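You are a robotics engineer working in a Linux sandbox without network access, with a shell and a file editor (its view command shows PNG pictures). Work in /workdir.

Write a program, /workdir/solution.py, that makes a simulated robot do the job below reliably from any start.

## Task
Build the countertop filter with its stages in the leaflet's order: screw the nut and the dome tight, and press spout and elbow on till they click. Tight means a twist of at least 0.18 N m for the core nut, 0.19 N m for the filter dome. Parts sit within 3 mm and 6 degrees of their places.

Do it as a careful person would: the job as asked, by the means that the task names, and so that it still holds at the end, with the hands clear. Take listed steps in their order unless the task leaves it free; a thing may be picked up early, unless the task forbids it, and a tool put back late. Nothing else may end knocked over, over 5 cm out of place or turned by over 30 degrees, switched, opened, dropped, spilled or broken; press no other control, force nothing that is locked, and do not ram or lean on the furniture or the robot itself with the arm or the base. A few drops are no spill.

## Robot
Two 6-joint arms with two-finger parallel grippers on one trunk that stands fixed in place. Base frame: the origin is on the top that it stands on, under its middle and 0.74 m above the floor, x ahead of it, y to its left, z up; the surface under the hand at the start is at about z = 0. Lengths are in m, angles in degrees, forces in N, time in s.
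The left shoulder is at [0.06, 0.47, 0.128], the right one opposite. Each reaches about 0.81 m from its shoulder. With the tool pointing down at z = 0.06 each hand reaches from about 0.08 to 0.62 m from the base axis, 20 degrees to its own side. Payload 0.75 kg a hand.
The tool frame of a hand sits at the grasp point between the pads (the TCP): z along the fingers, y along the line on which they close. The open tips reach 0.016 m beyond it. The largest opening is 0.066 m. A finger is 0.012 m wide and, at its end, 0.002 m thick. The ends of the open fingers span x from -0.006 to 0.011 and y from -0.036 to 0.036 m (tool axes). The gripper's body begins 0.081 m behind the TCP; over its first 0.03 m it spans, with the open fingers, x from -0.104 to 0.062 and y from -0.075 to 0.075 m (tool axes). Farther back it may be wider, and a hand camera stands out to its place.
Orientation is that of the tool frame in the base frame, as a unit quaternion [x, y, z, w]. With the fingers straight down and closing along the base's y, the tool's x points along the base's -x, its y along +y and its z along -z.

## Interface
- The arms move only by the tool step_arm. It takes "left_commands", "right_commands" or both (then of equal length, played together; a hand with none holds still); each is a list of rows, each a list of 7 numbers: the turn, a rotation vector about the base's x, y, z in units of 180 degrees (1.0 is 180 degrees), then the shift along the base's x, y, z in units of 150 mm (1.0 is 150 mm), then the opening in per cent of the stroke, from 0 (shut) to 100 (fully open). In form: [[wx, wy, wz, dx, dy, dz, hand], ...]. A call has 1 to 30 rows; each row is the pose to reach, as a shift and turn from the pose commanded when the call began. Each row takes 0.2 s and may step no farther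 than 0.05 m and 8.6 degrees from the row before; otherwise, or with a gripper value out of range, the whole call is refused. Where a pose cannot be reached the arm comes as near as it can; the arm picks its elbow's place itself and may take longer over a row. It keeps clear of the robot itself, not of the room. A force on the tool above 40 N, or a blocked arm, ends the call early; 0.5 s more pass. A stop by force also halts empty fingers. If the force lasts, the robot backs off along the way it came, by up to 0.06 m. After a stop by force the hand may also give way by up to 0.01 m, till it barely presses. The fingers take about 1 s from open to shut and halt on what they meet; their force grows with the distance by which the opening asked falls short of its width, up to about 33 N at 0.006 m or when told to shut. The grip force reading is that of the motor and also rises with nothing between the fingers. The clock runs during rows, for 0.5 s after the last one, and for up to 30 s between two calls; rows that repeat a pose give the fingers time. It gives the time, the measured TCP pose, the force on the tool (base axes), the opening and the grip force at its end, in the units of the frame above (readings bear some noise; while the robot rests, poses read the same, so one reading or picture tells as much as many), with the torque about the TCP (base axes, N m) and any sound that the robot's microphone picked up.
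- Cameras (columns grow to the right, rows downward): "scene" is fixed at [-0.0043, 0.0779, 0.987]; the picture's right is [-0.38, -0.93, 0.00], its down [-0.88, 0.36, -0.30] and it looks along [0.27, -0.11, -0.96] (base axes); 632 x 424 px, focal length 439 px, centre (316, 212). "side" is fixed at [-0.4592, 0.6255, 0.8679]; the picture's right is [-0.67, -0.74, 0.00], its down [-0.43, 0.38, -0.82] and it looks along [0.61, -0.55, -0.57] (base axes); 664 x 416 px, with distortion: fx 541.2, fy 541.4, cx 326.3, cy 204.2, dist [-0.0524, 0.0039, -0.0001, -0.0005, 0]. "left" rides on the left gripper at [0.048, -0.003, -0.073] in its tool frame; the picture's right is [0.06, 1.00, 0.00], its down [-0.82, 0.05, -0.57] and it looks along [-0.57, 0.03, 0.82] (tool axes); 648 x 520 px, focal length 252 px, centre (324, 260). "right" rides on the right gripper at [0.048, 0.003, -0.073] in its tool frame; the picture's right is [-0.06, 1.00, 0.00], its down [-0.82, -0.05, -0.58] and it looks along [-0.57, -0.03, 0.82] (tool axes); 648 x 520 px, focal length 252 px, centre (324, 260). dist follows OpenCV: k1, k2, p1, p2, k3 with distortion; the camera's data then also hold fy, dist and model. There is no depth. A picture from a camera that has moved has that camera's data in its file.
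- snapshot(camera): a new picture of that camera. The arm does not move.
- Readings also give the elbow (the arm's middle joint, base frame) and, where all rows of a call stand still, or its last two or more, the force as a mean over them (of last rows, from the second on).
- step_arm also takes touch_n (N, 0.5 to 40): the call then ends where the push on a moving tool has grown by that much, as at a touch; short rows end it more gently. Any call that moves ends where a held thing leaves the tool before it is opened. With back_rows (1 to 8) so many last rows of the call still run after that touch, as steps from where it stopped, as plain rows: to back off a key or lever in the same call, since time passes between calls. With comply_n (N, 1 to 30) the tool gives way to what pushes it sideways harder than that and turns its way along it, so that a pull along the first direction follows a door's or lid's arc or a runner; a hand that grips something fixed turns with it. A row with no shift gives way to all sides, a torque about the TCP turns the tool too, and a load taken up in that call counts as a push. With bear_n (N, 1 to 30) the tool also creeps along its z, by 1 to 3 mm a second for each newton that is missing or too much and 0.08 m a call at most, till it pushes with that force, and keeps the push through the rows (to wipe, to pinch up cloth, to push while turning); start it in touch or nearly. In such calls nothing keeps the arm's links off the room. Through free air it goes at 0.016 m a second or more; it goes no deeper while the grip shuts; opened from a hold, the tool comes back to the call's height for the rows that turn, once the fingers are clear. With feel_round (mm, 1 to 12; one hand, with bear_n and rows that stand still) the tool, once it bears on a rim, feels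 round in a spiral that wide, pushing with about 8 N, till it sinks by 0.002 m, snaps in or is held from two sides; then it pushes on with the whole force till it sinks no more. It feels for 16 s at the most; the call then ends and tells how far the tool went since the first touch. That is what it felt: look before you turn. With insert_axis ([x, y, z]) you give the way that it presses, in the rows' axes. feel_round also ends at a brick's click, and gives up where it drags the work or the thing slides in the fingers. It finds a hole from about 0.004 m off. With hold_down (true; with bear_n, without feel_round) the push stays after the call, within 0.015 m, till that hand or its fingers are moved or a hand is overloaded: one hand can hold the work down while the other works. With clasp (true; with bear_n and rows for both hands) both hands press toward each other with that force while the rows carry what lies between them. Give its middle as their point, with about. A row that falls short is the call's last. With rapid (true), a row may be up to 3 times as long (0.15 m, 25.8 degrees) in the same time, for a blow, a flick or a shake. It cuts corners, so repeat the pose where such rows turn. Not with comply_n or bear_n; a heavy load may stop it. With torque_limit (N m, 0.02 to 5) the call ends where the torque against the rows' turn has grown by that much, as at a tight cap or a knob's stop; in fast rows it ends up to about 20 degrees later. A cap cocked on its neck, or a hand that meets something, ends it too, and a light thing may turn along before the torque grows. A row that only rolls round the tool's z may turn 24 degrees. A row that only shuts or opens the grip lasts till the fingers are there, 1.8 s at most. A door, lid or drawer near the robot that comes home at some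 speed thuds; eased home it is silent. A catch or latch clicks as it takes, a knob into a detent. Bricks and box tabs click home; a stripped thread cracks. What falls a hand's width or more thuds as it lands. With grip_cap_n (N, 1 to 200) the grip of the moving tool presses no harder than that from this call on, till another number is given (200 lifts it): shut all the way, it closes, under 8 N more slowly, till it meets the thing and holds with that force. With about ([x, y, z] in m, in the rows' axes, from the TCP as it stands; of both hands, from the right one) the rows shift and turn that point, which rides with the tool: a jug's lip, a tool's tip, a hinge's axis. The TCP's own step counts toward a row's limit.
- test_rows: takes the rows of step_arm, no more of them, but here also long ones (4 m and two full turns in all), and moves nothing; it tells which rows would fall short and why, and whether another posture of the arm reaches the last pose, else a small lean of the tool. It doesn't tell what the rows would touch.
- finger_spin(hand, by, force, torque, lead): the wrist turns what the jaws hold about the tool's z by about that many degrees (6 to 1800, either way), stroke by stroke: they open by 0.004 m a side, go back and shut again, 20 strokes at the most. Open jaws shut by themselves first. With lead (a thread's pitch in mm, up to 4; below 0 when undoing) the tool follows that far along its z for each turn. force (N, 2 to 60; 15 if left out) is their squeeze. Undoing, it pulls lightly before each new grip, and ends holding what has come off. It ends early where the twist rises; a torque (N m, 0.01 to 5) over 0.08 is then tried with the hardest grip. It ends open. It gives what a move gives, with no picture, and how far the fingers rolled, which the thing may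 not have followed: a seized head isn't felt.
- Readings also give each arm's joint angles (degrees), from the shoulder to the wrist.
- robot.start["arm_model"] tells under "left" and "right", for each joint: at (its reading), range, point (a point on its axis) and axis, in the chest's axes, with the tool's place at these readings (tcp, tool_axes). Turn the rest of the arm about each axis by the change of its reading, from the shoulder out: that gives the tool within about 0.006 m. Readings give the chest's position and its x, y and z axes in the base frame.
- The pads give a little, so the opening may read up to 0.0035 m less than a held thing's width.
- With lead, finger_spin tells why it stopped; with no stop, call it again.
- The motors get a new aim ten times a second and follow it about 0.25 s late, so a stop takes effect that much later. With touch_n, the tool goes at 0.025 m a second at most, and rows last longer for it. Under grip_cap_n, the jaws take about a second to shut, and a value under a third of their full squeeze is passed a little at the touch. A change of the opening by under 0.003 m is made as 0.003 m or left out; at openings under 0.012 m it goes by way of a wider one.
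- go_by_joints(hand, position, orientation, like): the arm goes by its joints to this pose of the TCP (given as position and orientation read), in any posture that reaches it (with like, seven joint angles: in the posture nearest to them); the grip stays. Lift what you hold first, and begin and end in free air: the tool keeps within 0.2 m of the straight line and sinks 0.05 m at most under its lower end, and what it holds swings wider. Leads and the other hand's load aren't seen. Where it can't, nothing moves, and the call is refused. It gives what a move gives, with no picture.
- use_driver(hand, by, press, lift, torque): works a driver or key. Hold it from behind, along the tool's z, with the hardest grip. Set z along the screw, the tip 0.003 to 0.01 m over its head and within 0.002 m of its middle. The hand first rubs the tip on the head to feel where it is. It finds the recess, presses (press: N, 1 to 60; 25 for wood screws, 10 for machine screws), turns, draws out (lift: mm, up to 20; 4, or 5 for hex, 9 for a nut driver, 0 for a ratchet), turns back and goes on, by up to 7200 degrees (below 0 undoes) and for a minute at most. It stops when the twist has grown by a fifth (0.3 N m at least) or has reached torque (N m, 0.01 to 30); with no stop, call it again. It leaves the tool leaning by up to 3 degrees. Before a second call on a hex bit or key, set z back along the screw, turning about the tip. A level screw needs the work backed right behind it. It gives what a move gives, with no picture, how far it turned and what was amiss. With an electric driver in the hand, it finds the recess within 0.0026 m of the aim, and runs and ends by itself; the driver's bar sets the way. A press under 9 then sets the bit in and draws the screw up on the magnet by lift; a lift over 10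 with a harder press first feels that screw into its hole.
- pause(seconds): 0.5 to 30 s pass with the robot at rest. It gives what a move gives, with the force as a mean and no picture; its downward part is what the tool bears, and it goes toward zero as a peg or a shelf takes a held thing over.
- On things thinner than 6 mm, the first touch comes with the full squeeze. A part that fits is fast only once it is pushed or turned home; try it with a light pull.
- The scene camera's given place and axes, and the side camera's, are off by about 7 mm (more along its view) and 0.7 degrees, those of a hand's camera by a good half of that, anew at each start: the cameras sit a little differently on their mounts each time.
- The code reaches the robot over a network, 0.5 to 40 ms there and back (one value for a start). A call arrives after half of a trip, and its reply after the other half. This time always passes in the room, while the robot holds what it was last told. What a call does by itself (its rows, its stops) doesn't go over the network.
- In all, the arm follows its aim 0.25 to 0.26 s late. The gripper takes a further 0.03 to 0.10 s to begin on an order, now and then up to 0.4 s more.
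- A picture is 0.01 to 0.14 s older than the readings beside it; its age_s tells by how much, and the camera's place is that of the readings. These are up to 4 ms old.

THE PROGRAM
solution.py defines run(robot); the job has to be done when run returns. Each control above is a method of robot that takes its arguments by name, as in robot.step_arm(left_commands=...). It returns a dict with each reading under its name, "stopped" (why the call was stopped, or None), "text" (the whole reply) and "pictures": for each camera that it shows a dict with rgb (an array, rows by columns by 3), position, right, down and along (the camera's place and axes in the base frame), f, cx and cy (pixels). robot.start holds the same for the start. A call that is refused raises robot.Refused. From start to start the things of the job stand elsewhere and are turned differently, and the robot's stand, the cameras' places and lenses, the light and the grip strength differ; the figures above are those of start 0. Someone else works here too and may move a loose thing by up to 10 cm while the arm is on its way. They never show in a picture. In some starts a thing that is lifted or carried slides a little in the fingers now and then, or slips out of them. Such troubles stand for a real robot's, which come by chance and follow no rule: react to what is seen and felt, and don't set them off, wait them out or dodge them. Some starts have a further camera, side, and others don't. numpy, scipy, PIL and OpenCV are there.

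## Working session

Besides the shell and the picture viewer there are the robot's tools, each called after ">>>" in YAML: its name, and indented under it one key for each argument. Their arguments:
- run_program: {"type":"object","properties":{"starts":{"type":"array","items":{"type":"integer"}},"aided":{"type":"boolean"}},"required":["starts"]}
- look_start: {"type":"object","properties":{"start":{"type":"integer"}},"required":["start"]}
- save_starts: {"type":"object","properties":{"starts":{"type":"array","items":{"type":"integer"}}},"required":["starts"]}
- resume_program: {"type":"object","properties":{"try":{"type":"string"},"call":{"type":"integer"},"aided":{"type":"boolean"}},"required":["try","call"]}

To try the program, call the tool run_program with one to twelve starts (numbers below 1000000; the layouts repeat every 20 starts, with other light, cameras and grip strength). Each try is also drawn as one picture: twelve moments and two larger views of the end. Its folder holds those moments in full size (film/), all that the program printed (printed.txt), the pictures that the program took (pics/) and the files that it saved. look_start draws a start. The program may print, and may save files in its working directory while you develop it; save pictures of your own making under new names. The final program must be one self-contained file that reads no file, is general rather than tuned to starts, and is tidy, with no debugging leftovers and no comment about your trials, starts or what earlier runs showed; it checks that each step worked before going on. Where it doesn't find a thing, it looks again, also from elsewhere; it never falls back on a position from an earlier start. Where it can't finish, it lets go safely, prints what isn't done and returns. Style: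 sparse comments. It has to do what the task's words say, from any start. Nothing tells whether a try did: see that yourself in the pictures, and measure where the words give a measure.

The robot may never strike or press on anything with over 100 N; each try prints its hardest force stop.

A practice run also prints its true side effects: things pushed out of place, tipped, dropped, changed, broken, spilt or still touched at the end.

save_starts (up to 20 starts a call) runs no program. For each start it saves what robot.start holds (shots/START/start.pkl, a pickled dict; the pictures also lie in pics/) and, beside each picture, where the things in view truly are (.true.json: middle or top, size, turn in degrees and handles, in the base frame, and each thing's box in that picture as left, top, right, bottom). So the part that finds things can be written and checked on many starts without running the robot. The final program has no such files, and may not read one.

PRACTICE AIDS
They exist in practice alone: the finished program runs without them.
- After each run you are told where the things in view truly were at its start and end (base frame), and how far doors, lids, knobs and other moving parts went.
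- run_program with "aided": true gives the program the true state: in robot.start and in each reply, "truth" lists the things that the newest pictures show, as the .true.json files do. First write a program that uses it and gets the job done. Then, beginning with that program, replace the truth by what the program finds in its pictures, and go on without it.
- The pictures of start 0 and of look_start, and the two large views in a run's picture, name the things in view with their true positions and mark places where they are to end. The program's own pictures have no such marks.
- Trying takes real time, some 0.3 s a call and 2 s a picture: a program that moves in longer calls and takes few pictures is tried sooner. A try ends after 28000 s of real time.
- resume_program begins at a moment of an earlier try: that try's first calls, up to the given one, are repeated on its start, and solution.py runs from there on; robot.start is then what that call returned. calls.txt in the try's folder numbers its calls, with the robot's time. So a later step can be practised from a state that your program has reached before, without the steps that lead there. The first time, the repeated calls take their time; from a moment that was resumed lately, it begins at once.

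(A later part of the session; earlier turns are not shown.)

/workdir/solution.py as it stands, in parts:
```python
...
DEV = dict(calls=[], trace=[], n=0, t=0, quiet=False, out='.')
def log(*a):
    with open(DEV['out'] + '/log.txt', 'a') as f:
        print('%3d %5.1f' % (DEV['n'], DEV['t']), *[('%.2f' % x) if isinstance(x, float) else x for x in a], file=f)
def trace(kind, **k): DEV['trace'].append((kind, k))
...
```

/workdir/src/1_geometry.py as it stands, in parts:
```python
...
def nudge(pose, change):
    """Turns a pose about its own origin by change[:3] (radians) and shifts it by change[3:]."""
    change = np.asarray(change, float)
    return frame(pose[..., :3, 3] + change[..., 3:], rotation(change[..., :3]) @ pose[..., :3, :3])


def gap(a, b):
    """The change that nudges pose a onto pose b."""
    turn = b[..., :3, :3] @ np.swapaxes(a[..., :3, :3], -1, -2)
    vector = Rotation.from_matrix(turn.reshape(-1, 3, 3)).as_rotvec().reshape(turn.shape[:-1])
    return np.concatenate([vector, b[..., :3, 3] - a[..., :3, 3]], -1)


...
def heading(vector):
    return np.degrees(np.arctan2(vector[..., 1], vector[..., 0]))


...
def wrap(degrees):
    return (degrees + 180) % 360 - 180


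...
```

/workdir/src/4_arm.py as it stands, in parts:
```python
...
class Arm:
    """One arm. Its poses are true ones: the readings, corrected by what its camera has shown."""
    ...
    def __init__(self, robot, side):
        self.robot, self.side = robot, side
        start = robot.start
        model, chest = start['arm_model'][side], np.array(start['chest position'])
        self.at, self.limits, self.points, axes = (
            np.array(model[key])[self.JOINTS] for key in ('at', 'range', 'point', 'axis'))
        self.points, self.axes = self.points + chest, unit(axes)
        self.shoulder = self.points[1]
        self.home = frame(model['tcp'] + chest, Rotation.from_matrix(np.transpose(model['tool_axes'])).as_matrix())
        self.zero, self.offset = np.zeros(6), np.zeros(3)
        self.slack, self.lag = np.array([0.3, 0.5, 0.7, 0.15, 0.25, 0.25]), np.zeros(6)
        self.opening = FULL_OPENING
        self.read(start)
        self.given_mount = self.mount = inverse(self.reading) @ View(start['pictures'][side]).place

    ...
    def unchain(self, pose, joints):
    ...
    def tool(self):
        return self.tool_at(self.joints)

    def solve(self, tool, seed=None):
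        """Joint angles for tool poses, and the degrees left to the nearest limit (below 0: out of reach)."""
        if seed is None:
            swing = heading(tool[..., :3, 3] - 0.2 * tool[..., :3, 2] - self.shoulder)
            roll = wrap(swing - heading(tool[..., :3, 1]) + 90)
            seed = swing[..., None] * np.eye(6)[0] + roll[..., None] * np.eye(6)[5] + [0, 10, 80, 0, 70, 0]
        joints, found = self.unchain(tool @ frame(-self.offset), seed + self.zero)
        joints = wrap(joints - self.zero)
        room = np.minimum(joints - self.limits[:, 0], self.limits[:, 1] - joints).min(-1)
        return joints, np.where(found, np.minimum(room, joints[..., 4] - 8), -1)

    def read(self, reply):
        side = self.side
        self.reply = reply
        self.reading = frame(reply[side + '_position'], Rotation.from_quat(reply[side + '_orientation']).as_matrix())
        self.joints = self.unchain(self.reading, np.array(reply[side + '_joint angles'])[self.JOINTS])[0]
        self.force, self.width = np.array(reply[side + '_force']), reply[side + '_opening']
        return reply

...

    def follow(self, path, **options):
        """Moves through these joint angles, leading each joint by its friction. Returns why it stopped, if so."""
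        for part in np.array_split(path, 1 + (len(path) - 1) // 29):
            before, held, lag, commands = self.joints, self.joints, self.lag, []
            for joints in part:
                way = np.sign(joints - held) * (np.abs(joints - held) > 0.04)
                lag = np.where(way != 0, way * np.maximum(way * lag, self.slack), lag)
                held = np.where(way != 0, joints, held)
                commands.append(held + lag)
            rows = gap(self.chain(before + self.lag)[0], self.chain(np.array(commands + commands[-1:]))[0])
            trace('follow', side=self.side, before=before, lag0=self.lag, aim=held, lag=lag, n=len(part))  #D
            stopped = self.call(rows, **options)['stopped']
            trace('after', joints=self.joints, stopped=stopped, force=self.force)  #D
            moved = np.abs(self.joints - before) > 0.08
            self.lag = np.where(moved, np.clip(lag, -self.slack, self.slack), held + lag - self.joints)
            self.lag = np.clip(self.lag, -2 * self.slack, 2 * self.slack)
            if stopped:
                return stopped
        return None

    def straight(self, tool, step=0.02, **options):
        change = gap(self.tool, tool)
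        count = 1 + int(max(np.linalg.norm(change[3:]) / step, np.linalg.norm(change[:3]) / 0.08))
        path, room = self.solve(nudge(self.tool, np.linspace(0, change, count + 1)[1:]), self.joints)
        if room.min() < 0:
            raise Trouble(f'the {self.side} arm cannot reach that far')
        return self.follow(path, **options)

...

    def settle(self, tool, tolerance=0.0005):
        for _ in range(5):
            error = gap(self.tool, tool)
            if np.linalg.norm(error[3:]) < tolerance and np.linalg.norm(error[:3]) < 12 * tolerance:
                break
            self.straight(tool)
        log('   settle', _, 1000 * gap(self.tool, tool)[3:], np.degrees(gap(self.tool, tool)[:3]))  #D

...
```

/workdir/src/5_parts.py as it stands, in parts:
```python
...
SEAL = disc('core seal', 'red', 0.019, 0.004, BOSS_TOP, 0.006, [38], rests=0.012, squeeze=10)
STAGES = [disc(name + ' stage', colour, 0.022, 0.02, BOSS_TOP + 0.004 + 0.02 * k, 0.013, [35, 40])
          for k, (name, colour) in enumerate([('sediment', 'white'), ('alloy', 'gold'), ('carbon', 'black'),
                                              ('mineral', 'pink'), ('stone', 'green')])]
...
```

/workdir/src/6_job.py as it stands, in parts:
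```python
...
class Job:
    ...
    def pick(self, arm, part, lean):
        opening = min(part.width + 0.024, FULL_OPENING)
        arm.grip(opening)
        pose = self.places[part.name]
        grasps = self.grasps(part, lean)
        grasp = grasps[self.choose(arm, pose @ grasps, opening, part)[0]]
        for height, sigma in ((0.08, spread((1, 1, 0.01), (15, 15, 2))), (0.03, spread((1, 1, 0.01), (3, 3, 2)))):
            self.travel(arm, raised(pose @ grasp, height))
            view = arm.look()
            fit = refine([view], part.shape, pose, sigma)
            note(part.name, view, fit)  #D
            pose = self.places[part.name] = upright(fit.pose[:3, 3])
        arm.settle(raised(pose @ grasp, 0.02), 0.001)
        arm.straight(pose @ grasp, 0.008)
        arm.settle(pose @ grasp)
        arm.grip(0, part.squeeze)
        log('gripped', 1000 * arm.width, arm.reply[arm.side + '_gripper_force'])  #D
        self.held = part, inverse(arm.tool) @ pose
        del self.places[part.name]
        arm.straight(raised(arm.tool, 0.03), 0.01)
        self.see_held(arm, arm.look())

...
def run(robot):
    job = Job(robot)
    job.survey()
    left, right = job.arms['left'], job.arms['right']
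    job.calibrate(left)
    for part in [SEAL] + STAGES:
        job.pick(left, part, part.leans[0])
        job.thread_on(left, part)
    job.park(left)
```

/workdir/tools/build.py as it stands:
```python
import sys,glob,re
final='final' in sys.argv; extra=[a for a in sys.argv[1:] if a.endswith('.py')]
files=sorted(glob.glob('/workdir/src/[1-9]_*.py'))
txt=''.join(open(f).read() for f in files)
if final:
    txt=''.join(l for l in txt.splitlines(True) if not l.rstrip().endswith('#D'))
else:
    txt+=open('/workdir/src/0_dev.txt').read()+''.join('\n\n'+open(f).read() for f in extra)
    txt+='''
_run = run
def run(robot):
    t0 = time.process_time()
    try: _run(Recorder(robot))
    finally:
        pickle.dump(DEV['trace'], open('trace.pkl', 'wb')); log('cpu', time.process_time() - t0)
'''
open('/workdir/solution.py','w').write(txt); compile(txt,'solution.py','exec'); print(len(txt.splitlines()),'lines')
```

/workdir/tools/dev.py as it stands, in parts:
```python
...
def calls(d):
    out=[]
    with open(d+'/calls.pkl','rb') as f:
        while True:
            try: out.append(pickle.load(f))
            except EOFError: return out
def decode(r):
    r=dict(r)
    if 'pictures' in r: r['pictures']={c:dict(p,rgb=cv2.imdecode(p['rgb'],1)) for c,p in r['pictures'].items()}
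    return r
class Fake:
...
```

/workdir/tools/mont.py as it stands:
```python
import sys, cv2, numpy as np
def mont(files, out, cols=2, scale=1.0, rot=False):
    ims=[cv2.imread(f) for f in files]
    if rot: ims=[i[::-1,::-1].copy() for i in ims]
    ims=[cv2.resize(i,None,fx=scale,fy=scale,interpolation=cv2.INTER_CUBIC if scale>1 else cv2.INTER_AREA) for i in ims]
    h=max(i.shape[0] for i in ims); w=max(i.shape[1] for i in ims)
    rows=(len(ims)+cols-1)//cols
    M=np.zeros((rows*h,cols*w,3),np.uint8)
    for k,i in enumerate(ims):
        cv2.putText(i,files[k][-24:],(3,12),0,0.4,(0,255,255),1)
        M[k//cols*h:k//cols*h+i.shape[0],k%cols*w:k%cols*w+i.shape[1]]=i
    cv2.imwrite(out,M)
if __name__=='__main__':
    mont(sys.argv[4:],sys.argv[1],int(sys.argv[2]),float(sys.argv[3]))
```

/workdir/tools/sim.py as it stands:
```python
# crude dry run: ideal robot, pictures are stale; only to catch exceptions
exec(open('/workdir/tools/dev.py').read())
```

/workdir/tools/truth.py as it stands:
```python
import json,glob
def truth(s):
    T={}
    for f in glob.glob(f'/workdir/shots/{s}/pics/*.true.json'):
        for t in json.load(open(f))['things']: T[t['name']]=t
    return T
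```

View /workdir/v/a.png

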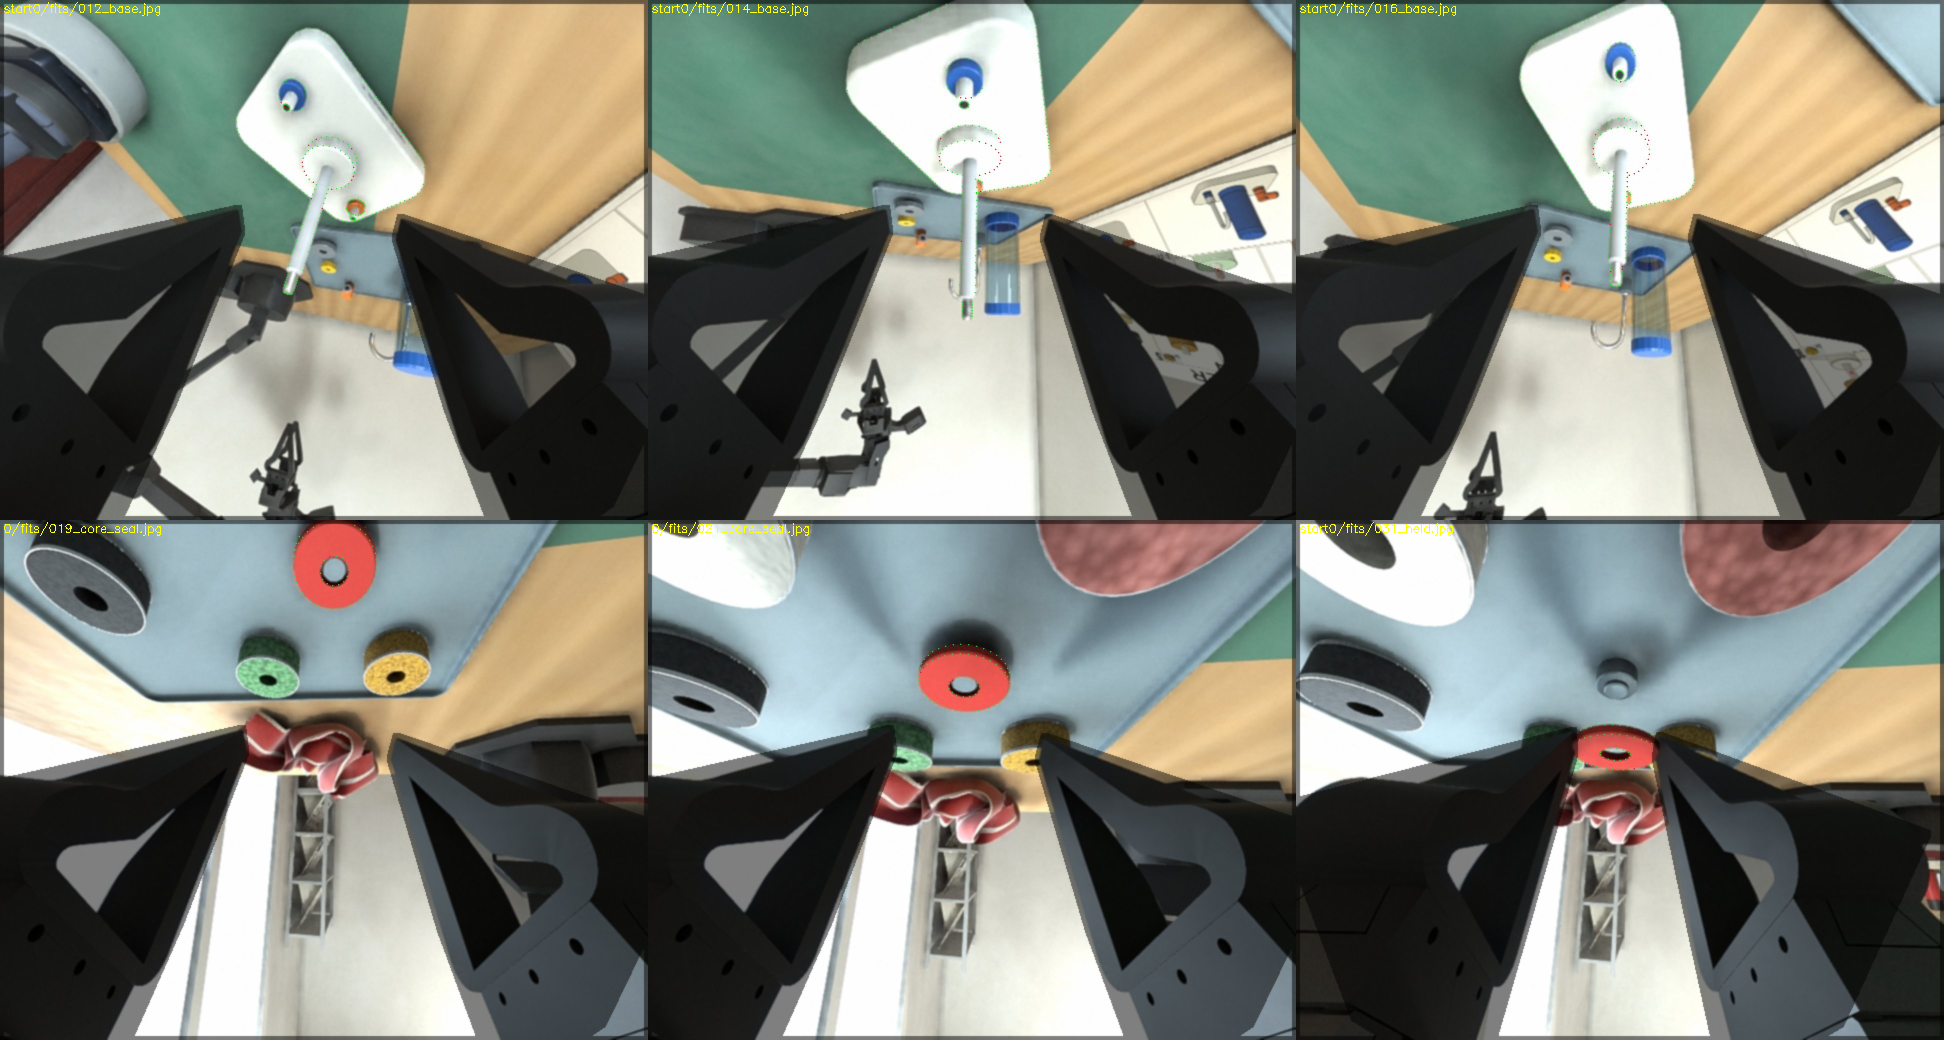

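```bash
cd /workdir; cat >> tools/dev.py <<'E'
class Replay:
    class Refused(Exception): pass
    class End(BaseException): pass
    def __init__(s,d):
        s.L=calls(d); s.start=decode(s.L[0][2]); s.i=0
    def __getattr__(s,name):
        def call(**k):
            s.i+=1; DEV['n']=s.i
            if s.i>=len(s.L): raise Replay.End()
            if s.L[s.i][0]!=name: print('mismatch',s.i,name,s.L[s.i][0]); raise Replay.End()
            return decode(s.L[s.i][2])
        return call
def replay(d,f=None):
    os.system('rm -rf /workdir/v/log.txt /workdir/v/fits'); import traceback
    try: (f or run)(Replay(d))
    except (Exception,Replay.End):
        tb=sys.exc_info()[2]; traceback.print_exc(limit=-1); fr=[]
        while tb: fr.append(tb.tb_frame); tb=tb.tb_next
        return {x.f_code.co_name:x.f_locals for x in fr}
E
cat > tools/tr.py <<'E'
import pickle,sys,numpy as np
np.set_printoptions(precision=2,suppress=True,linewidth=220,floatmode='fixed',sign=' ')
T=[t for t in pickle.load(open(sys.argv[1]+'/trace.pkl','rb')) if t[0] in('follow','after')]
a,b=(int(sys.argv[2]),int(sys.argv[3])) if len(sys.argv)>2 else (0,999)
for i,((_,f),(_,g)) in enumerate(zip(T[::2],T[1::2])):
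    if a<=i<b: print(i,f['side'][0],'%2d'%f['n'],'want',np.clip(f['aim']-f['before'],-9.99,9.99),'dlag',f['lag']-f['lag0'],'err',g['joints']-f['aim'],g['stopped'] or '')
E
python3 tools/tr.py runs/006_start0; cat > tools/t4.py <<'E'
exec(open('/workdir/tools/dev.py').read())
F=replay('runs/006_start0'); l=F['travel']; print(l['legs'],l['arm'].joints)
E
python3 tools/t4.py
```

```text
0 l 17 want [-9.99 -9.99  9.99  0.00  9.99 -9.99] dlag [-0.30 -0.50  0.70  0.00  0.25 -0.25] err [-1.29  0.19 -0.87  0.93  1.31 -1.12] 
1 r 23 want [-9.99 -9.99  9.99 -0.09 -2.09 -9.99] dlag [-0.30 -0.50  0.70 -0.15 -0.25 -0.25] err [-2.52  0.26 -1.69  1.14  1.32 -1.92] 
2 l 27 want [ 9.99  9.99 -9.99 -1.01 -9.99  9.99] dlag [ 0.60  1.00 -1.40 -0.15 -0.50  0.50] err [-0.17  0.25  0.66 -0.25 -0.96  0.06] 
3 l 10 want [-0.91  1.87 -0.97  1.83 -0.14 -9.99] dlag [-0.60  0.00  0.00  0.30  0.00 -0.50] err [-0.48  0.75 -1.16  1.21  1.42 -0.37] 
4 l 19 want [ 2.03  0.19 -0.44 -1.18 -0.64  9.99] dlag [ 0.60  0.00  0.00 -0.30  0.00  0.50] err [ 0.41  1.53 -2.41 -1.31  2.85  0.48] 
5 l 15 want [-9.99 -2.71  9.99  9.99 -9.99 -9.99] dlag [-0.60 -1.00  1.40  0.30  0.00 -0.50] err [-0.41  1.09 -0.62  0.67  2.11  0.17] 
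6 l  9 want [ 9.99 -9.99  9.99 -9.99 -9.99  9.99] dlag [ 0.60  0.00  0.00 -0.30  0.00  0.50] err [ 0.73 -0.88  0.24 -5.01  0.99  3.99] 
7 l  4 want [-0.70  8.89 -9.99  5.99  9.99 -5.18] dlag [-0.60  1.00 -1.40  0.30  0.50 -0.50] err [ 0.07  0.54 -1.05  0.13  0.41  0.63] 
8 l 26 want [-9.99  9.99 -1.28 -9.99  9.99  9.99] dlag [ 0.00  0.00  0.00 -0.30  0.00  0.50] err [ 0.38  1.16 -1.96 -0.66  2.82 -0.90] 
9 l  2 want [ 0.71  3.57  4.84  1.48 -9.63  4.90] dlag [ 0.60  0.00  1.40  0.30 -0.50  0.00] err [-0.13 -0.17  0.98 -0.03 -0.39  0.49] 
10 l  1 want [-0.08  0.88  0.00 -0.09 -1.53  0.16] dlag [-0.60  0.00  0.00 -0.30  0.00  0.00] err [ 0.02 -0.32  0.57 -0.14 -0.59  0.05] 
11 l  3 want [ 0.00  2.37  0.26  0.11 -2.05  1.05] dlag [ 0.00  0.00  0.00  0.30  0.00  0.00] err [-0.07 -0.22  0.23  0.09 -0.03 -0.22] 
12 l  1 want [ 0.05  0.22 -0.23 -0.09  0.00  0.22] dlag [ 0.55  0.00 -1.40 -0.30  0.00  0.00] err [-0.08  0.27 -0.73 -0.14  0.04  0.25] 
13 l  1 want [ 0.08 -0.27  0.73  0.14  0.00 -0.25] dlag [ 0.00 -1.00  1.40  0.30  0.00 -0.50] err [ 0.01  0.07  0.75  0.14 -0.09  0.32] 
14 l  1 want [ 0.00 -0.07 -0.75 -0.14  0.08 -0.32] dlag [ 0.00  0.00 -1.40 -0.30  0.50  0.00] err [-0.03  0.07 -0.60  0.06  0.45 -0.55] 
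15 l  1 want [ 0.00 -0.07  0.60 -0.06 -0.45  0.55] dlag [ 0.00  0.00  1.40  0.00 -0.50  0.50] err [ 0.05  0.09  0.31 -0.18 -0.23  0.13] 
16 l  1 want [ 0.00 -0.09 -0.31  0.18  0.23 -0.13] dlag [ 0.00  0.00 -1.40  0.30  0.50 -0.50] err [ 0.00  0.07 -0.47  0.25  0.09  0.13] 
17 l  4 want [ 0.00 -2.94 -1.40  0.00  4.02 -1.64] dlag [ 0.00  0.00  0.00  0.00  0.00  0.00] err [ 0.04  0.20  0.43 -0.07 -0.37  0.42] 
[(array([[ 61.62,  29.33,  89.26, -20.64,  93.36, 147.07],
       [ 62.87,  29.75,  83.86, -20.14,  98.4 , 146.25],
       [ 64.05,  30.66,  77.78, -19.85, 103.61, 145.37],
       [ 65.17,  32.15,  70.87, -19.79, 109.05, 144.37],
       [ 66.23,  34.35,  62.82, -20.03, 114.88, 143.12],
       [ 67.24,  37.53,  53.06, -20.71, 121.36, 141.41],
       [ 68.19,  42.49,  39.95, -22.31, 129.23, 138.63],
       [ 69.09,  67.7 , -13.83, -37.25, 154.77, 119.14],
       [ 69.95,  49.22,  20.85, -21.52, 141.64, 137.77],
       [ 70.77,  49.06,  18.64, -18.59, 144.48, 140.08],
       [ 71.55,  48.96,  16.4 , -16.04, 147.22, 141.33],
       [ 72.29,  48.97,  13.94, -13.65, 149.96, 141.93]]), array([27.93, 27.6 , 22.39, 16.95, 11.12,  4.64, -3.23, -1.  , -1.  , -1.  , -1.  , -1.  ])), (array([[ -97.59, -110.55,   87.4 ,  152.62,  124.96,   19.17],
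       [ -95.87, -107.24,   87.34,  150.24,  128.1 ,   17.82],
       [ -94.03, -103.67,   86.71,  147.62,  130.87,   16.42],
       [ -92.07,  -99.89,   85.49,  144.81,  133.25,   15.01],
       [ -89.97,  -95.91,   83.68,  141.86,  135.24,   13.68]]), array([-6.55, -3.24, -4.87, -7.25, -9.24]))] [ 61.62  29.33  89.26 -20.64  93.36 147.07]Traceback (most recent call last):
  File "/workdir/src/6_job.py", line 80, in travel
    raise Trouble(f'the {arm.side} arm finds no clear way')
Trouble: the left arm finds no clear way
```

```bash
cd /workdir; cat > tools/lagan.py <<'E'
exec(open('/workdir/tools/dev.py').read())
np.set_printoptions(floatmode='fixed',sign=' ')
L=calls(sys.argv[1]); st=decode(L[0][2]); r=Fake(st); lo,hi=(int(sys.argv[3]),int(sys.argv[4])) if len(sys.argv)>3 else (0,9999)
for h in sys.argv[2].split(','):
    a=Arm(r,h); C=a.reading; q0=a.joints
    for i,(n,k,rep) in enumerate(L):
        if n=='step_arm' and h+'_commands' in k:
            rows=np.array(k[h+'_commands']); c=rows[-1]; C=nudge(C,np.r_[c[:3]*np.pi,c[3:6]*0.15]); a.read(rep)
            qc=a.unchain(C,a.joints)[0]
            if lo<=i<hi: print(i,len(rows),'q',a.joints.round(),'dq',np.clip(a.joints-q0,-9.99,9.99),'lag',qc-a.joints,rep['stopped'] or '')
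            q0=a.joints
E
python3 tools/lagan.py runs/006_start0 left,right | sed 's/\.00//g'
```

```text
1 18 q [-17 -38 111   1 108 -17] dq [-9.99 -9.99  9.99  0.93  9.99 -9.99] lag [ 0.99 -0.69  1.57 -0.93 -1.06  0.87] 
5 28 q [71 16 69 -0 81  0] dq [ 9.99  9.99 -9.99 -1.25 -9.99  9.99] lag [ 0.55 -0.02 -0.28 -1.03 -0.52  0.57] 
7 11 q [ 69  18  67   3  82 -61] dq [-1.45  2.60 -2.15  3.06  1.23 -9.99] lag [ 0.19 -1.19  1.65 -1.20 -2.76  0.14] 
9 20 q [ 72  20  64   0  84  61] dq [ 2.36  1.74 -2.97 -2.37  2.18  9.99] lag [ 0.22  0.21 -0.86  0.30  0.24  0.05] 
11 16 q [ 53  18  80  30  73 -49] dq [-9.99 -1.55  9.99  9.99 -9.99 -9.99] lag [ 0.16 -1.82  1.01 -0.80 -1.52 -0.07] 
13 10 q [ 72   1 119  -4  17   5] dq [ 9.99 -9.99  9.99 -9.99 -9.99  9.99] lag [ 0.94 -0.37 -0.14 -5.59 -0.15  6.22] 
15 5 q [ 71  10  89   1  57   1] dq [-0.62  9.42 -9.99  5.73  9.99 -4.09] lag [ 0.14  0.25 -0.85 -1.42  0.03  0.63] 
17 3 q [ 71  10  89   2  57   1] dq [-0.12  0.01 -0.07  0.05  0.23 -0.23] lag [ 0.26  0.24 -0.78 -1.47 -0.20  0.86] 
18 27 q [ 61  25  85 -22 102 142] dq [-9.99  9.99 -3.25 -9.99  9.99  9.99] lag [-0.84  0.23 -0.52  0.78 -0.49  0.47] 
20 3 q [ 61  29  91 -21  93 148] dq [ 0.66  3.63  5.50  1.47 -9.73  5.30] lag [-0.20  0.15  0.31  0.98 -1.02 -0.08] 
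22 2 q [ 61  30  91 -21  91 148] dq [ 0.01  0.78  0.23 -0.17 -1.72  0.06] lag [-0.89  0.24  0.10  0.76 -0.84  0] 
23 4 q [ 61  32  92 -21  89 149] dq [-0.07  2.15  0.50  0.20 -2.08  0.83] lag [-0.81  0.42 -0.07  0.96 -0.84  0.21] 
24 2 q [ 61  32  91 -21  89 149] dq [-0.03  0.49 -0.96 -0.23  0.04  0.47] lag [-0.18  0.16 -0.74  0.81 -0.90 -0.05] 
25 2 q [ 61  32  92 -21  89 149] dq [ 0.08 -0.19  1.48  0.28 -0.09  0.07] lag [-0.20 -0.90 -0.11  0.96 -0.78 -0.88] 
26 2 q [ 61  32  91 -21  89 148] dq [-0.03  0 -1.35 -0.08  0.54 -0.87] lag [-0.16 -0.93 -0.93  0.62 -0.75 -0.33] 
27 2 q [ 61  32  92 -21  89 149] dq [ 0.05  0.01  0.91 -0.24 -0.68  0.67] lag [-0.21 -1.04  0.18  0.77 -1.04  0.03] 
28 2 q [ 61  32  91 -21  89 149] dq [ 0 -0.02 -0.78  0.43  0.31  0.01] lag [-0.21 -1.08 -0.76  0.84 -0.63 -0.59] 
29 3 q [ 62  32  91 -21  89 148] dq [ 0.10 -0.27 -0.38  0.17  0.36 -0.47] lag [-0.31 -0.82 -0.38  0.67 -0.99 -0.12] 
30 5 q [ 62  29  90 -21  93 147] dq [ 0.04 -2.74 -0.97 -0.07  3.65 -1.21] lag [-0.35 -1.04 -0.80  0.77 -0.60 -0.51] 
2 24 q [-18 -38 110   1 108 -18] dq [-9.99 -9.99  9.99  1.06 -0.77 -9.99] lag [ 2.22 -0.76  2.39 -1.29 -1.57  1.67] 
```

```bash
cd /workdir; python3 - <<'E'
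import re
p='src/4_arm.py'; s=open(p).read()
s=s.replace("""            swing = heading(tool[..., :3, 3] - 0.2 * tool[..., :3, 2] - self.shoulder)
            roll = wrap(swing - heading(tool[..., :3, 1]) + 90)
            seed = swing[..., None] * np.eye(6)[0] + roll[..., None] * np.eye(6)[5] + [0, 10, 80, 0, 70, 0]
""","""            swing = heading(tool[..., :3, 3] - 0.2 * tool[..., :3, 2] - self.shoulder)
            swing = swing - heading(self.points[4] - self.shoulder)
            roll = heading(tool[..., :3, 1]) - heading(self.home[:3, 1]) - swing
            seed = np.zeros(swing.shape + (6,)) + [0, 10, 80, 0, 70, 0]
            for joint, turn in ((0, swing), (5, roll)):
                seed[..., joint] = wrap(self.at[joint] + turn * np.sign(self.axes[joint, 2]))
""")
s=s.replace("np.array([0.3, 0.5, 0.7, 0.15, 0.25, 0.25])","np.array([0.3, 0.55, 0.45, 0.1, 0.15, 0.22])")
s=s.replace("""            moved = np.abs(self.joints - before) > 0.08
            self.lag = np.where(moved, np.clip(lag, -self.slack, self.slack), held + lag - self.joints)
            self.lag = np.clip(self.lag, -2 * self.slack, 2 * self.slack)
""","""            way = np.sign(lag)
            if learn and not stopped and np.abs(held - before).max() < 6:
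                overshoot = np.clip(way * (self.joints - held), -0.5, 0.5)
                self.slack = np.clip(self.slack - 0.3 * overshoot * (lag * self.lag < 0), 0.03, 1.2)
            moved = np.abs(self.joints - before) > 0.08
            self.lag = np.where(moved, way * self.slack, np.clip(held + lag - self.joints, -2 * self.slack, 2 * self.slack))
""")
s=s.replace("def follow(self, path, **options):","def follow(self, path, learn=False, **options):")
s=s.replace("(np.abs(joints - held) > 0.04)","(np.abs(joints - held) > np.where((joints - held) * lag > 0, 0.01, 0.08))")
s=s.replace("count = 1 + int(max(","count = 2 + int(max(")
s=s.replace("def settle(self, tool, tolerance=0.0005):","def settle(self, tool, tolerance=0.0007):")
s=s.replace("            self.straight(tool)\n","            self.straight(tool, 0.01, learn=True)\n")
s=s.replace("np.degrees(gap(self.tool, tool)[:3]))  #D","np.degrees(gap(self.tool, tool)[:3]), self.slack)  #D")
open(p,'w').write(s)
p='src/6_job.py'; s=open(p).read()
s=s.replace("""        arm.straight(pose @ grasp, 0.008)
        arm.settle(pose @ grasp)
""","""        arm.straight(pose @ grasp, 0.008)
        arm.settle(pose @ grasp, 0.001)
""")
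s=s.replace("""    for part in [SEAL] + STAGES:
""","""    for part in [SEAL] + STAGES:
        log('=====', part.name)
""")
open(p,'w').write(s)
E
python3 tools/build.py
```

```text
947 lines
```

>>> run_program:
  starts: [0]

```text
start 0: the program ran to its end; ended at 398 s after 241 calls; force stops 2, the hardest at 41 N; side effects: none; picture: runs/007_start0/film.png
truly, at the start (base frame, m): filter base middle [0.24, -0.061, 0.082], turned 132.0 degrees; core seal middle [0.297, 0.189, 0.014], turned 87.0 degrees; sediment stage middle [0.344, 0.121, 0.014], turned 87.0 degrees; alloy stage middle [0.261, 0.256, 0.014], turned 87.0 degrees; carbon stage middle [0.417, 0.182, 0.014], turned 87.0 degrees; mineral stage middle [0.254, 0.126, 0.014], turned 87.0 degrees; stone stage middle [0.351, 0.251, 0.014], turned 87.0 degrees; pressure plate middle [0.216, -0.244, 0.016], turned 93.0 degrees; core nut middle [0.219, -0.309, 0.011], turned -87.0 degrees; filter dome middle [0.371, -0.251, 0.086], turned -87.0 degrees; spout middle [0.349, -0.362, 0.075], turned -87.0 degrees; inlet elbow middle [0.258, -0.373, 0.021], turned -87.0 degrees; stage tray middle [0.342, 0.186, 0.007], turned -93.0 degrees; countertop filter leaflet middle [0.595, -0.055, 0.133], turned -90.0 degrees; dome tray middle [0.304, -0.304, 0.016], turned -87.0 degrees; red tea towel middle [0.336, 0.425, 0.022], its own corners [[0.377, 0.407, 0.001], [0.431, 0.338, 0.044], [0.276, 0.401, 0.001], [0.337, 0.542, 0.001]], 21% lying open
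truly, at the end (base frame, m): filter base middle [0.244, -0.064, 0.082], turned 130.0 degrees; core seal middle [0.243, -0.064, 0.056], turned -36.0 degrees; sediment stage middle [0.243, -0.064, 0.067], turned -78.0 degrees; alloy stage middle [0.244, -0.064, 0.087], turned -48.0 degrees; carbon stage middle [0.244, -0.064, 0.107], turned -60.0 degrees; mineral stage middle [0.244, -0.064, 0.127], turned -55.0 degrees; stone stage middle [0.244, -0.064, 0.147], turned -74.0 degrees; pressure plate middle [0.216, -0.244, 0.016], turned 93.0 degrees; core nut middle [0.219, -0.309, 0.011], turned -87.0 degrees; filter dome middle [0.371, -0.251, 0.086], turned -87.0 degrees; spout middle [0.349, -0.362, 0.075], turned -87.0 degrees; inlet elbow middle [0.258, -0.373, 0.021], turned -87.0 degrees; red tea towel middle [0.336, 0.425, 0.022], its own corners [[0.377, 0.407, 0.001], [0.431, 0.338, 0.044], [0.276, 0.401, 0.001], [0.337, 0.542, 0.001]], 21% lying open; dome tray middle [0.304, -0.304, 0.016], turned -87.0 degrees
```

```bash
cd /workdir; sed -n '/=====/,$p' runs/007_start0/log.txt | cut -c1-190 | head -95
```

```text
 18  45.5 ===== core seal
 19  47.2 travel left [307.38 193.48 106.63] lift 0.00 0 margin 33.9 [60.61 74.08]
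 21  53.2 core seal q 0.90 n 58 c 0.85 [300.93 189.99  10.4 ] tilt [0.44 0.05] yaw 0.0
 21  53.2 travel left [300.31 186.47  55.03] lift 0.00 0 margin 4.0 [80.69 26.05]
 23  54.6 core seal q 0.95 n 74 c 0.85 [301.92 190.85  10.28] tilt [0.58 0.71] yaw -0.0
 25  57.4    settle 2 [0.07 0.29 0.06] [-0.13 -0.14 -0.11] [0.29 0.55 0.53 0.1  0.07 0.2 ]
 28  61.3    settle 2 [-0.58 -0.47  0.05] [-0.24  0.2  -0.18] [0.3  0.59 0.45 0.1  0.09 0.2 ]
 29  64.4 gripped 37.10 9.60
 31  66.0 held q 1.00 n 55 c 0.87 [302.18 190.76  40.08] tilt [ 0.99 -0.68] yaw -0.1 moved [-0.29  2.15  0.52] [ 0.47  0.66 -0.  ]
 31  66.0 travel left [211.36 -29.38 197.69] lift 0.15 0 margin 4.0 [31.42 25.32]
 33  72.6 held q 0.95 n 55 c 0.48 [216.5  -31.79 175.47] tilt [ 2.27 -1.98] yaw -119.9 moved [ 0.16 -0.15 -0.19] [0.01 0.26 0.01]
 33  72.6 base q 0.87 n 159 c 0.42 [245.41 -57.85  -0.09] tilt [-0.04 -0.12] yaw 132.1
 38  79.5    settle 4 [ 0.13 -0.38  1.19] [-0.3   0.12 -0.03] [0.28 0.62 0.43 0.09 0.11 0.21]
 39  79.5 held q 0.95 n 55 c 0.50 [245.43 -57.29 169.78] tilt [-0.15 -0.26] yaw -120.2 moved [-0.03 -0.01  0.  ] [-0.01  0.   -0.  ]
 39  79.5 base q 0.82 n 125 c 0.42 [245.41 -57.61  -0.18] tilt [-0.   -0.14] yaw 132.2
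 44  85.8    settle 4 [-0.03  0.65 -1.93] [ 0.57 -0.08 -0.1 ] [0.32 0.68 0.41 0.03 0.18 0.13]
 45  85.8 held q 0.95 n 55 c 0.48 [245.62 -58.27 172.93] tilt [-0.04  0.57] yaw -120.1 moved [ 0.08 -0.06 -0.04] [-0.02 -0.04  0.  ]
 45  85.8 base q 0.84 n 128 c 0.42 [245.09 -57.55  -0.2 ] tilt [-0.02 -0.09] yaw 132.2
 46  87.6    settle 1 [ 0.31 -0.32 -0.08] [-0.21 -0.13 -0.12] [0.32 0.68 0.41 0.03 0.18 0.1 ]
 47  89.2 down 159.00 [ 0.58  1.32 -2.75] [0.2  0.15 0.56] [ 0.9 -2.5  6.2]
 48  91.3 down 134.00 [-0.31  1.4  -9.88] [ 1.23  0.75 -0.04] [ 1.8 -3.8  9.7]
 49  93.6       >> step_arm ['stopped in row 6 (left hand): the held thing left the tool; the commanded pose is now the measured one']
 49  93.6 down 104.00 [ 4.31 -1.35 -3.09] [-0.45 -0.66  0.17] [-1.4  2.1  1.3]
 50  96.4       >> step_arm ['stopped in row 9 (left hand): the held thing left the tool; the commanded pose is now the measured one']
 50  96.4 down 74.00 [ 1.03  0.65 -8.12] [0.58 0.48 0.54] [1.6 2.3 0.5]
 51  99.2 down 40.60 [ -2.92   4.73 -22.1 ] [2.24 1.18 0.39] [ 0.   1.  12.9]
 52  99.2 held q 0.20 n 20 c 0.09 [249.22 -63.02  64.28] tilt [0.23 1.8 ] yaw -120.6 moved [ 0.83 -0.24  1.52] [ 0.44  1.44 -0.03]
 52  99.2 base q 0.84 n 147 c 0.43 [244.74 -59.26  -0.28] tilt [-0.18 -0.14] yaw 132.4
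 55 103.9 base q 0.73 n 290 c 0.26 [245.02 -59.35   0.09] tilt [-0.2  -0.06] yaw 132.5
 55 103.9 seated q 0.25 n 75 c 0.04 [244.68 -57.36  29.18] tilt [ 0.01 -0.37] yaw 132.2
 55 103.9 ===== sediment stage
 56 106.2 travel left [354.93 125.07 105.81] lift 0.12 0 margin 10.6 [31.61 65.04]
 58 112.5 sediment stage q 0.83 n 78 c 0.73 [346.98 122.53   2.88] tilt [ 0.48 -0.3 ] yaw 0.0
 58 112.5 travel left [345.91 119.6   54.69] lift 0.00 0 margin 4.0 [66.96 17.86]
 60 114.0 sediment stage q 0.82 n 85 c 0.75 [347.68 122.43   2.5 ] tilt [ 0.5  -0.62] yaw 0.0
 61 115.7    settle 1 [-0.37 -0.36 -0.25] [0.18 0.01 0.05] [0.3  0.68 0.47 0.03 0.18 0.1 ]
 63 118.4    settle 1 [-0.04 -0.54  0.5 ] [ 0.09  0.06 -0.15] [0.31 0.68 0.54 0.03 0.18 0.1 ]
 64 120.5 gripped 41.60 17.70
 66 122.3 held q 1.00 n 59 c 0.77 [347.5  122.76  30.9 ] tilt [1.05 0.21] yaw -0.0 moved [ 0.48  0.58 -0.13] [-0.55  0.79  0.01]
 66 122.3 travel left [245.27 -12.43 204.57] lift 0.12 0 margin 0.1 [30.49 24.79]
 69 131.6 held q 0.93 n 59 c 0.66 [245.51 -16.28 182.97] tilt [ 1.88 -0.91] yaw -161.1 moved [0.03 0.31 0.01] [ 0.32 -0.14 -0.01]
 69 131.6 base q 0.65 n 220 c 0.23 [244.97 -58.32  -0.02] tilt [-0.03  0.15] yaw 132.1
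 74 138.7    settle 4 [ 0.12  0.3  -0.1 ] [ 0.12  0.15 -0.  ] [0.31 0.7  0.33 0.07 0.03 0.08]
 75 138.7 held q 0.90 n 59 c 0.66 [245.72 -58.73 171.21] tilt [-0.23  0.02] yaw -160.4 moved [ 0.02  0.04 -0.02] [ 0.15 -0.12  0.  ]
 75 138.7 base q 0.71 n 146 c 0.25 [245.45 -58.5   -0.4 ] tilt [-0.02  0.05] yaw 132.1
 75 138.7    settle 0 [-0.19  0.22 -0.61] [0.02 0.23 0.01] [0.31 0.7  0.33 0.07 0.03 0.08]
 76 138.7 held q 0.92 n 59 c 0.61 [245.7  -58.63 171.2 ] tilt [-0.15 -0.  ] yaw -160.4 moved [-0.02 -0.   -0.01] [0.02 0.08 0.  ]
 76 138.7 base q 0.71 n 147 c 0.25 [245.49 -58.55  -0.57] tilt [0.02 0.06] yaw 132.1
 81 145.6    settle 4 [1.35 0.08 0.19] [ 0.06 -0.06 -0.  ] [0.17 0.7  0.34 0.03 0.13 0.03]
 82 147.3 down 159.00 [-0.47  0.08 -0.65] [ 0.13 -0.01  0.43] [ 1.7 -2.7  3.7]
 83 149.4 down 134.00 [ -1.18   1.08 -19.9 ] [ 2.06  0.53 -0.29] [ 0.5  2.6 16.2]
 84 152.6       >> step_arm ['stopped in row 11 (left hand): the held thing left the tool; the commanded pose is now the measured one']
 84 152.6 down 104.00 [ 2.12 -4.19 15.7 ] [-2.13 -0.71 -0.03] [-0.2  3.5 -0.2]
 85 154.4 down 74.00 [ -3.02   1.83 -13.96] [ 1.32  0.51 -0.27] [-1.3  5.8  8.6]
 86 156.8       >> step_arm ['stopped in row 9 (left hand): the held thing left the tool; the commanded pose is now the measured one']
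 86 156.8 down 44.60 [-2.26 -1.07 -5.74] [ 0.54  0.12 -0.39] [-0.5  2.   0.1]
 87 156.8 held q 0.39 n 49 c 0.41 [248.27 -52.98  44.4 ] tilt [-0.15  4.28] yaw -159.9 moved [-0.08  4.54 -5.58] [-3.61 -0.02  0.01]
 87 156.8 base q 0.88 n 107 c 0.38 [248.24 -60.65  -0.6 ] tilt [0.07 0.04] yaw 129.0
 90 161.4 base q 0.63 n 298 c 0.26 [248.19 -60.97  -0.33] tilt [0.12 0.27] yaw 129.1
 90 161.4 seated q 0.25 n 87 c 0.75 [246.82 -58.5   35.42] tilt [ 0.65 -0.21] yaw 132.1
 90 161.4 ===== alloy stage
 91 163.8 travel left [271.46 259.93 105.81] lift 0.00 0 margin 1.9 [50.3  65.04]
 94 172.1 alloy stage q 0.86 n 81 c 0.63 [264.31 256.54   4.11] tilt [ 0.45 -0.56] yaw 0.0
 94 172.1 travel left [263.77 253.47  55.92] lift 0.00 0 margin 4.0 [67.47 17.86]
 96 173.6 alloy stage q 0.80 n 84 c 0.67 [265.08 256.94   2.84] tilt [ 0.12 -1.01] yaw 0.0
 97 175.1    settle 1 [ 0.7  -0.38 -0.34] [ 0.38 -0.12  0.1 ] [0.17 0.7  0.34 0.03 0.13 0.03]
 99 177.7    settle 1 [ 0.32 -0.32  0.59] [-0.18 -0.05  0.11] [0.17 0.7  0.36 0.05 0.13 0.03]
100 179.9 gripped 42.60 18.10
102 181.6 held q 1.00 n 60 c 0.61 [265.25 257.65  33.1 ] tilt [ 0.39 -0.19] yaw 0.1 moved [-0.76  0.78 -0.35] [0.22 0.6  0.  ]
102 181.6 travel left [230.28 -16.49 205.08] lift 0.03 0 margin 2.8 [32.94 23.7 ]
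104 188.4 held q 0.97 n 60 c 0.51 [233.92 -19.69 172.63] tilt [ 2.08 -2.34] yaw -149.7 moved [ 0.14 -0.18 -0.27] [-0.2   0.17  0.01]
104 188.4 base q 0.53 n 212 c 0.13 [249.46 -60.3    0.05] tilt [-0.04  0.05] yaw 129.2
108 194.4    settle 4 [-0.23 -0.27 -0.54] [ 0.    0.18 -0.04] [0.17 0.75 0.36 0.05 0.13 0.03]
109 194.4 held q 0.95 n 60 c 0.49 [249.86 -60.08 172.03] tilt [-0.37  0.19] yaw -150.0 moved [-0.07  0.14  0.14] [-0.08 -0.15  0.  ]
109 194.4 base q 0.59 n 140 c 0.14 [249.36 -60.12  -0.13] tilt [-0.06 -0.07] yaw 129.2
114 200.7    settle 4 [ 0.77 -1.87  3.28] [-0.73  0.06  0.08] [0.21 0.82 0.4  0.14 0.07 0.03]
115 200.7 held q 0.95 n 60 c 0.46 [249.   -57.92 168.03] tilt [ 0.07 -0.73] yaw -150.1 moved [ 0.03 -0.08 -0.11] [0.11 0.14 0.  ]
115 200.7 base q 0.63 n 155 c 0.13 [249.32 -60.11  -0.01] tilt [-0.05  0.03] yaw 129.3
120 207.0    settle 4 [-2.31  0.44 -0.53] [0.17 0.54 0.12] [0.25 0.71 0.33 0.03 0.11 0.16]
121 208.5 down 159.00 [-0.47  1.76 -6.04] [1.01 0.21 0.04] [ 1.2 -2.5  6.8]
122 210.9 down 134.00 [ -0.27   4.45 -22.87] [ 3.02  1.1  -0.03] [ 2.2 -3.8 16.5]
123 213.9       >> step_arm ['stops so far: 1, the hardest at 41 N', 'stopped in row 13 (left hand): the force on the tool passed its limit at 41 N (the readings are from after the stop); th
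123 213.9 down 104.00 [ -0.43   4.35 -37.64] [3.32 1.8  0.28] [-1.1  4.4 -0.6]
124 217.7       >> step_arm ['stops so far: 1, the hardest at 41 N']
124 217.7 down 74.00 [ -5.05  10.47 -68.76] [7.63 2.88 0.03] [-5.2 13.3 34.6]
125 218.7       >> step_arm ['stops so far: 2, the hardest at 41 N', 'stopped in row 3 (left hand): the force on the tool passed its limit at 41 N (the readings are from after the stop); the
125 218.7 down 64.60 [ -4.65   9.46 -77.76] [7.5  3.01 0.25] [-2.1  8.2  0.6]
126 218.7 held q 0.44 n 63 c 0.48 [255.52 -74.68 145.69] tilt [-0.16  0.6 ] yaw -150.2 moved [ 0.18 -2.42  2.39] [6.98 2.96 0.01]
126 218.7 base q 0.43 n 110 c 0.15 [248.17 -60.46   0.29] tilt [-0.21 -0.22] yaw 130.4
127 221.5       >> step_arm ['stops so far: 2, the hardest at 41 N']
128 223.8       >> step_arm ['stops so far: 2, the hardest at 41 N']
129 223.8 base q 0.34 n 223 c 0.11 [249.24 -60.3   -0.22] tilt [-0.01  0.03] yaw 129.5
129 223.8 seated q 0.17 n 86 c 0.04 [249.68 -60.79  69.43] tilt [-0.01  0.2 ] yaw 129.3
129 223.8 ===== carbon stage
130 226.2       >> step_arm ['stops so far: 2, the hardest at 41 N']
```

```bash
cd /workdir; python3 tools/mont.py v/a.png 3 0.5 runs/007_start0/fits/{045_held,052_held,055_seated,076_held,087_held,090_seated}.jpg; sed -n '/===== carbon/,$p' runs/007_start0/log.txt | grep -E "down|=====|stopped in" | cut -c1-170
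```

```text
129 223.8 ===== carbon stage
163 273.8 down 159.00 [-0.38  1.69 -4.85] [ 0.87  0.13 -0.28] [ 1.5 -6.   8.9]
164 276.5 down 134.00 [ -0.41   3.53 -24.35] [3.25 1.23 0.33] [-0.1 -2.7 18.1]
165 279.6 down 104.00 [-1.71  5.98 -6.93] [1.23 0.51 0.24] [ 0.5 -7.5 18.6]
166 281.8 down 84.60 [-1.16  6.08 -9.92] [ 1.79  0.58 -0.2 ] [  2.8 -13.   20. ]
170 285.9 ===== mineral stage
203 333.8 down 159.00 [ 1.38  0.46 -1.54] [0.18 0.05 0.22] [ 0.2 -1.6  3.4]
204 335.9 down 134.00 [ 0.1   1.95 -5.21] [1.2  0.47 0.35] [ 0.6 -5.5  4. ]
205 338.3 down 104.60 [  0.04   2.48 -11.07] [ 1.37  0.25 -0.01] [ 0.8 -5.9 11.9]
209 342.6 ===== stone stage
234 382.3 down 159.00 [-0.62 -1.27  1.93] [-0.43  0.07 -0.35] [ 1.4 -2.1  3. ]
235 384.2 down 134.00 [ 0.46  1.33 -3.08] [ 0.11 -0.06  0.12] [ 1.6 -3.8  5.6]
236 386.3 down 124.60 [  0.26   1.76 -11.75] [1.64 0.46 0.17] [ 1.3  0.3 13.2]
```

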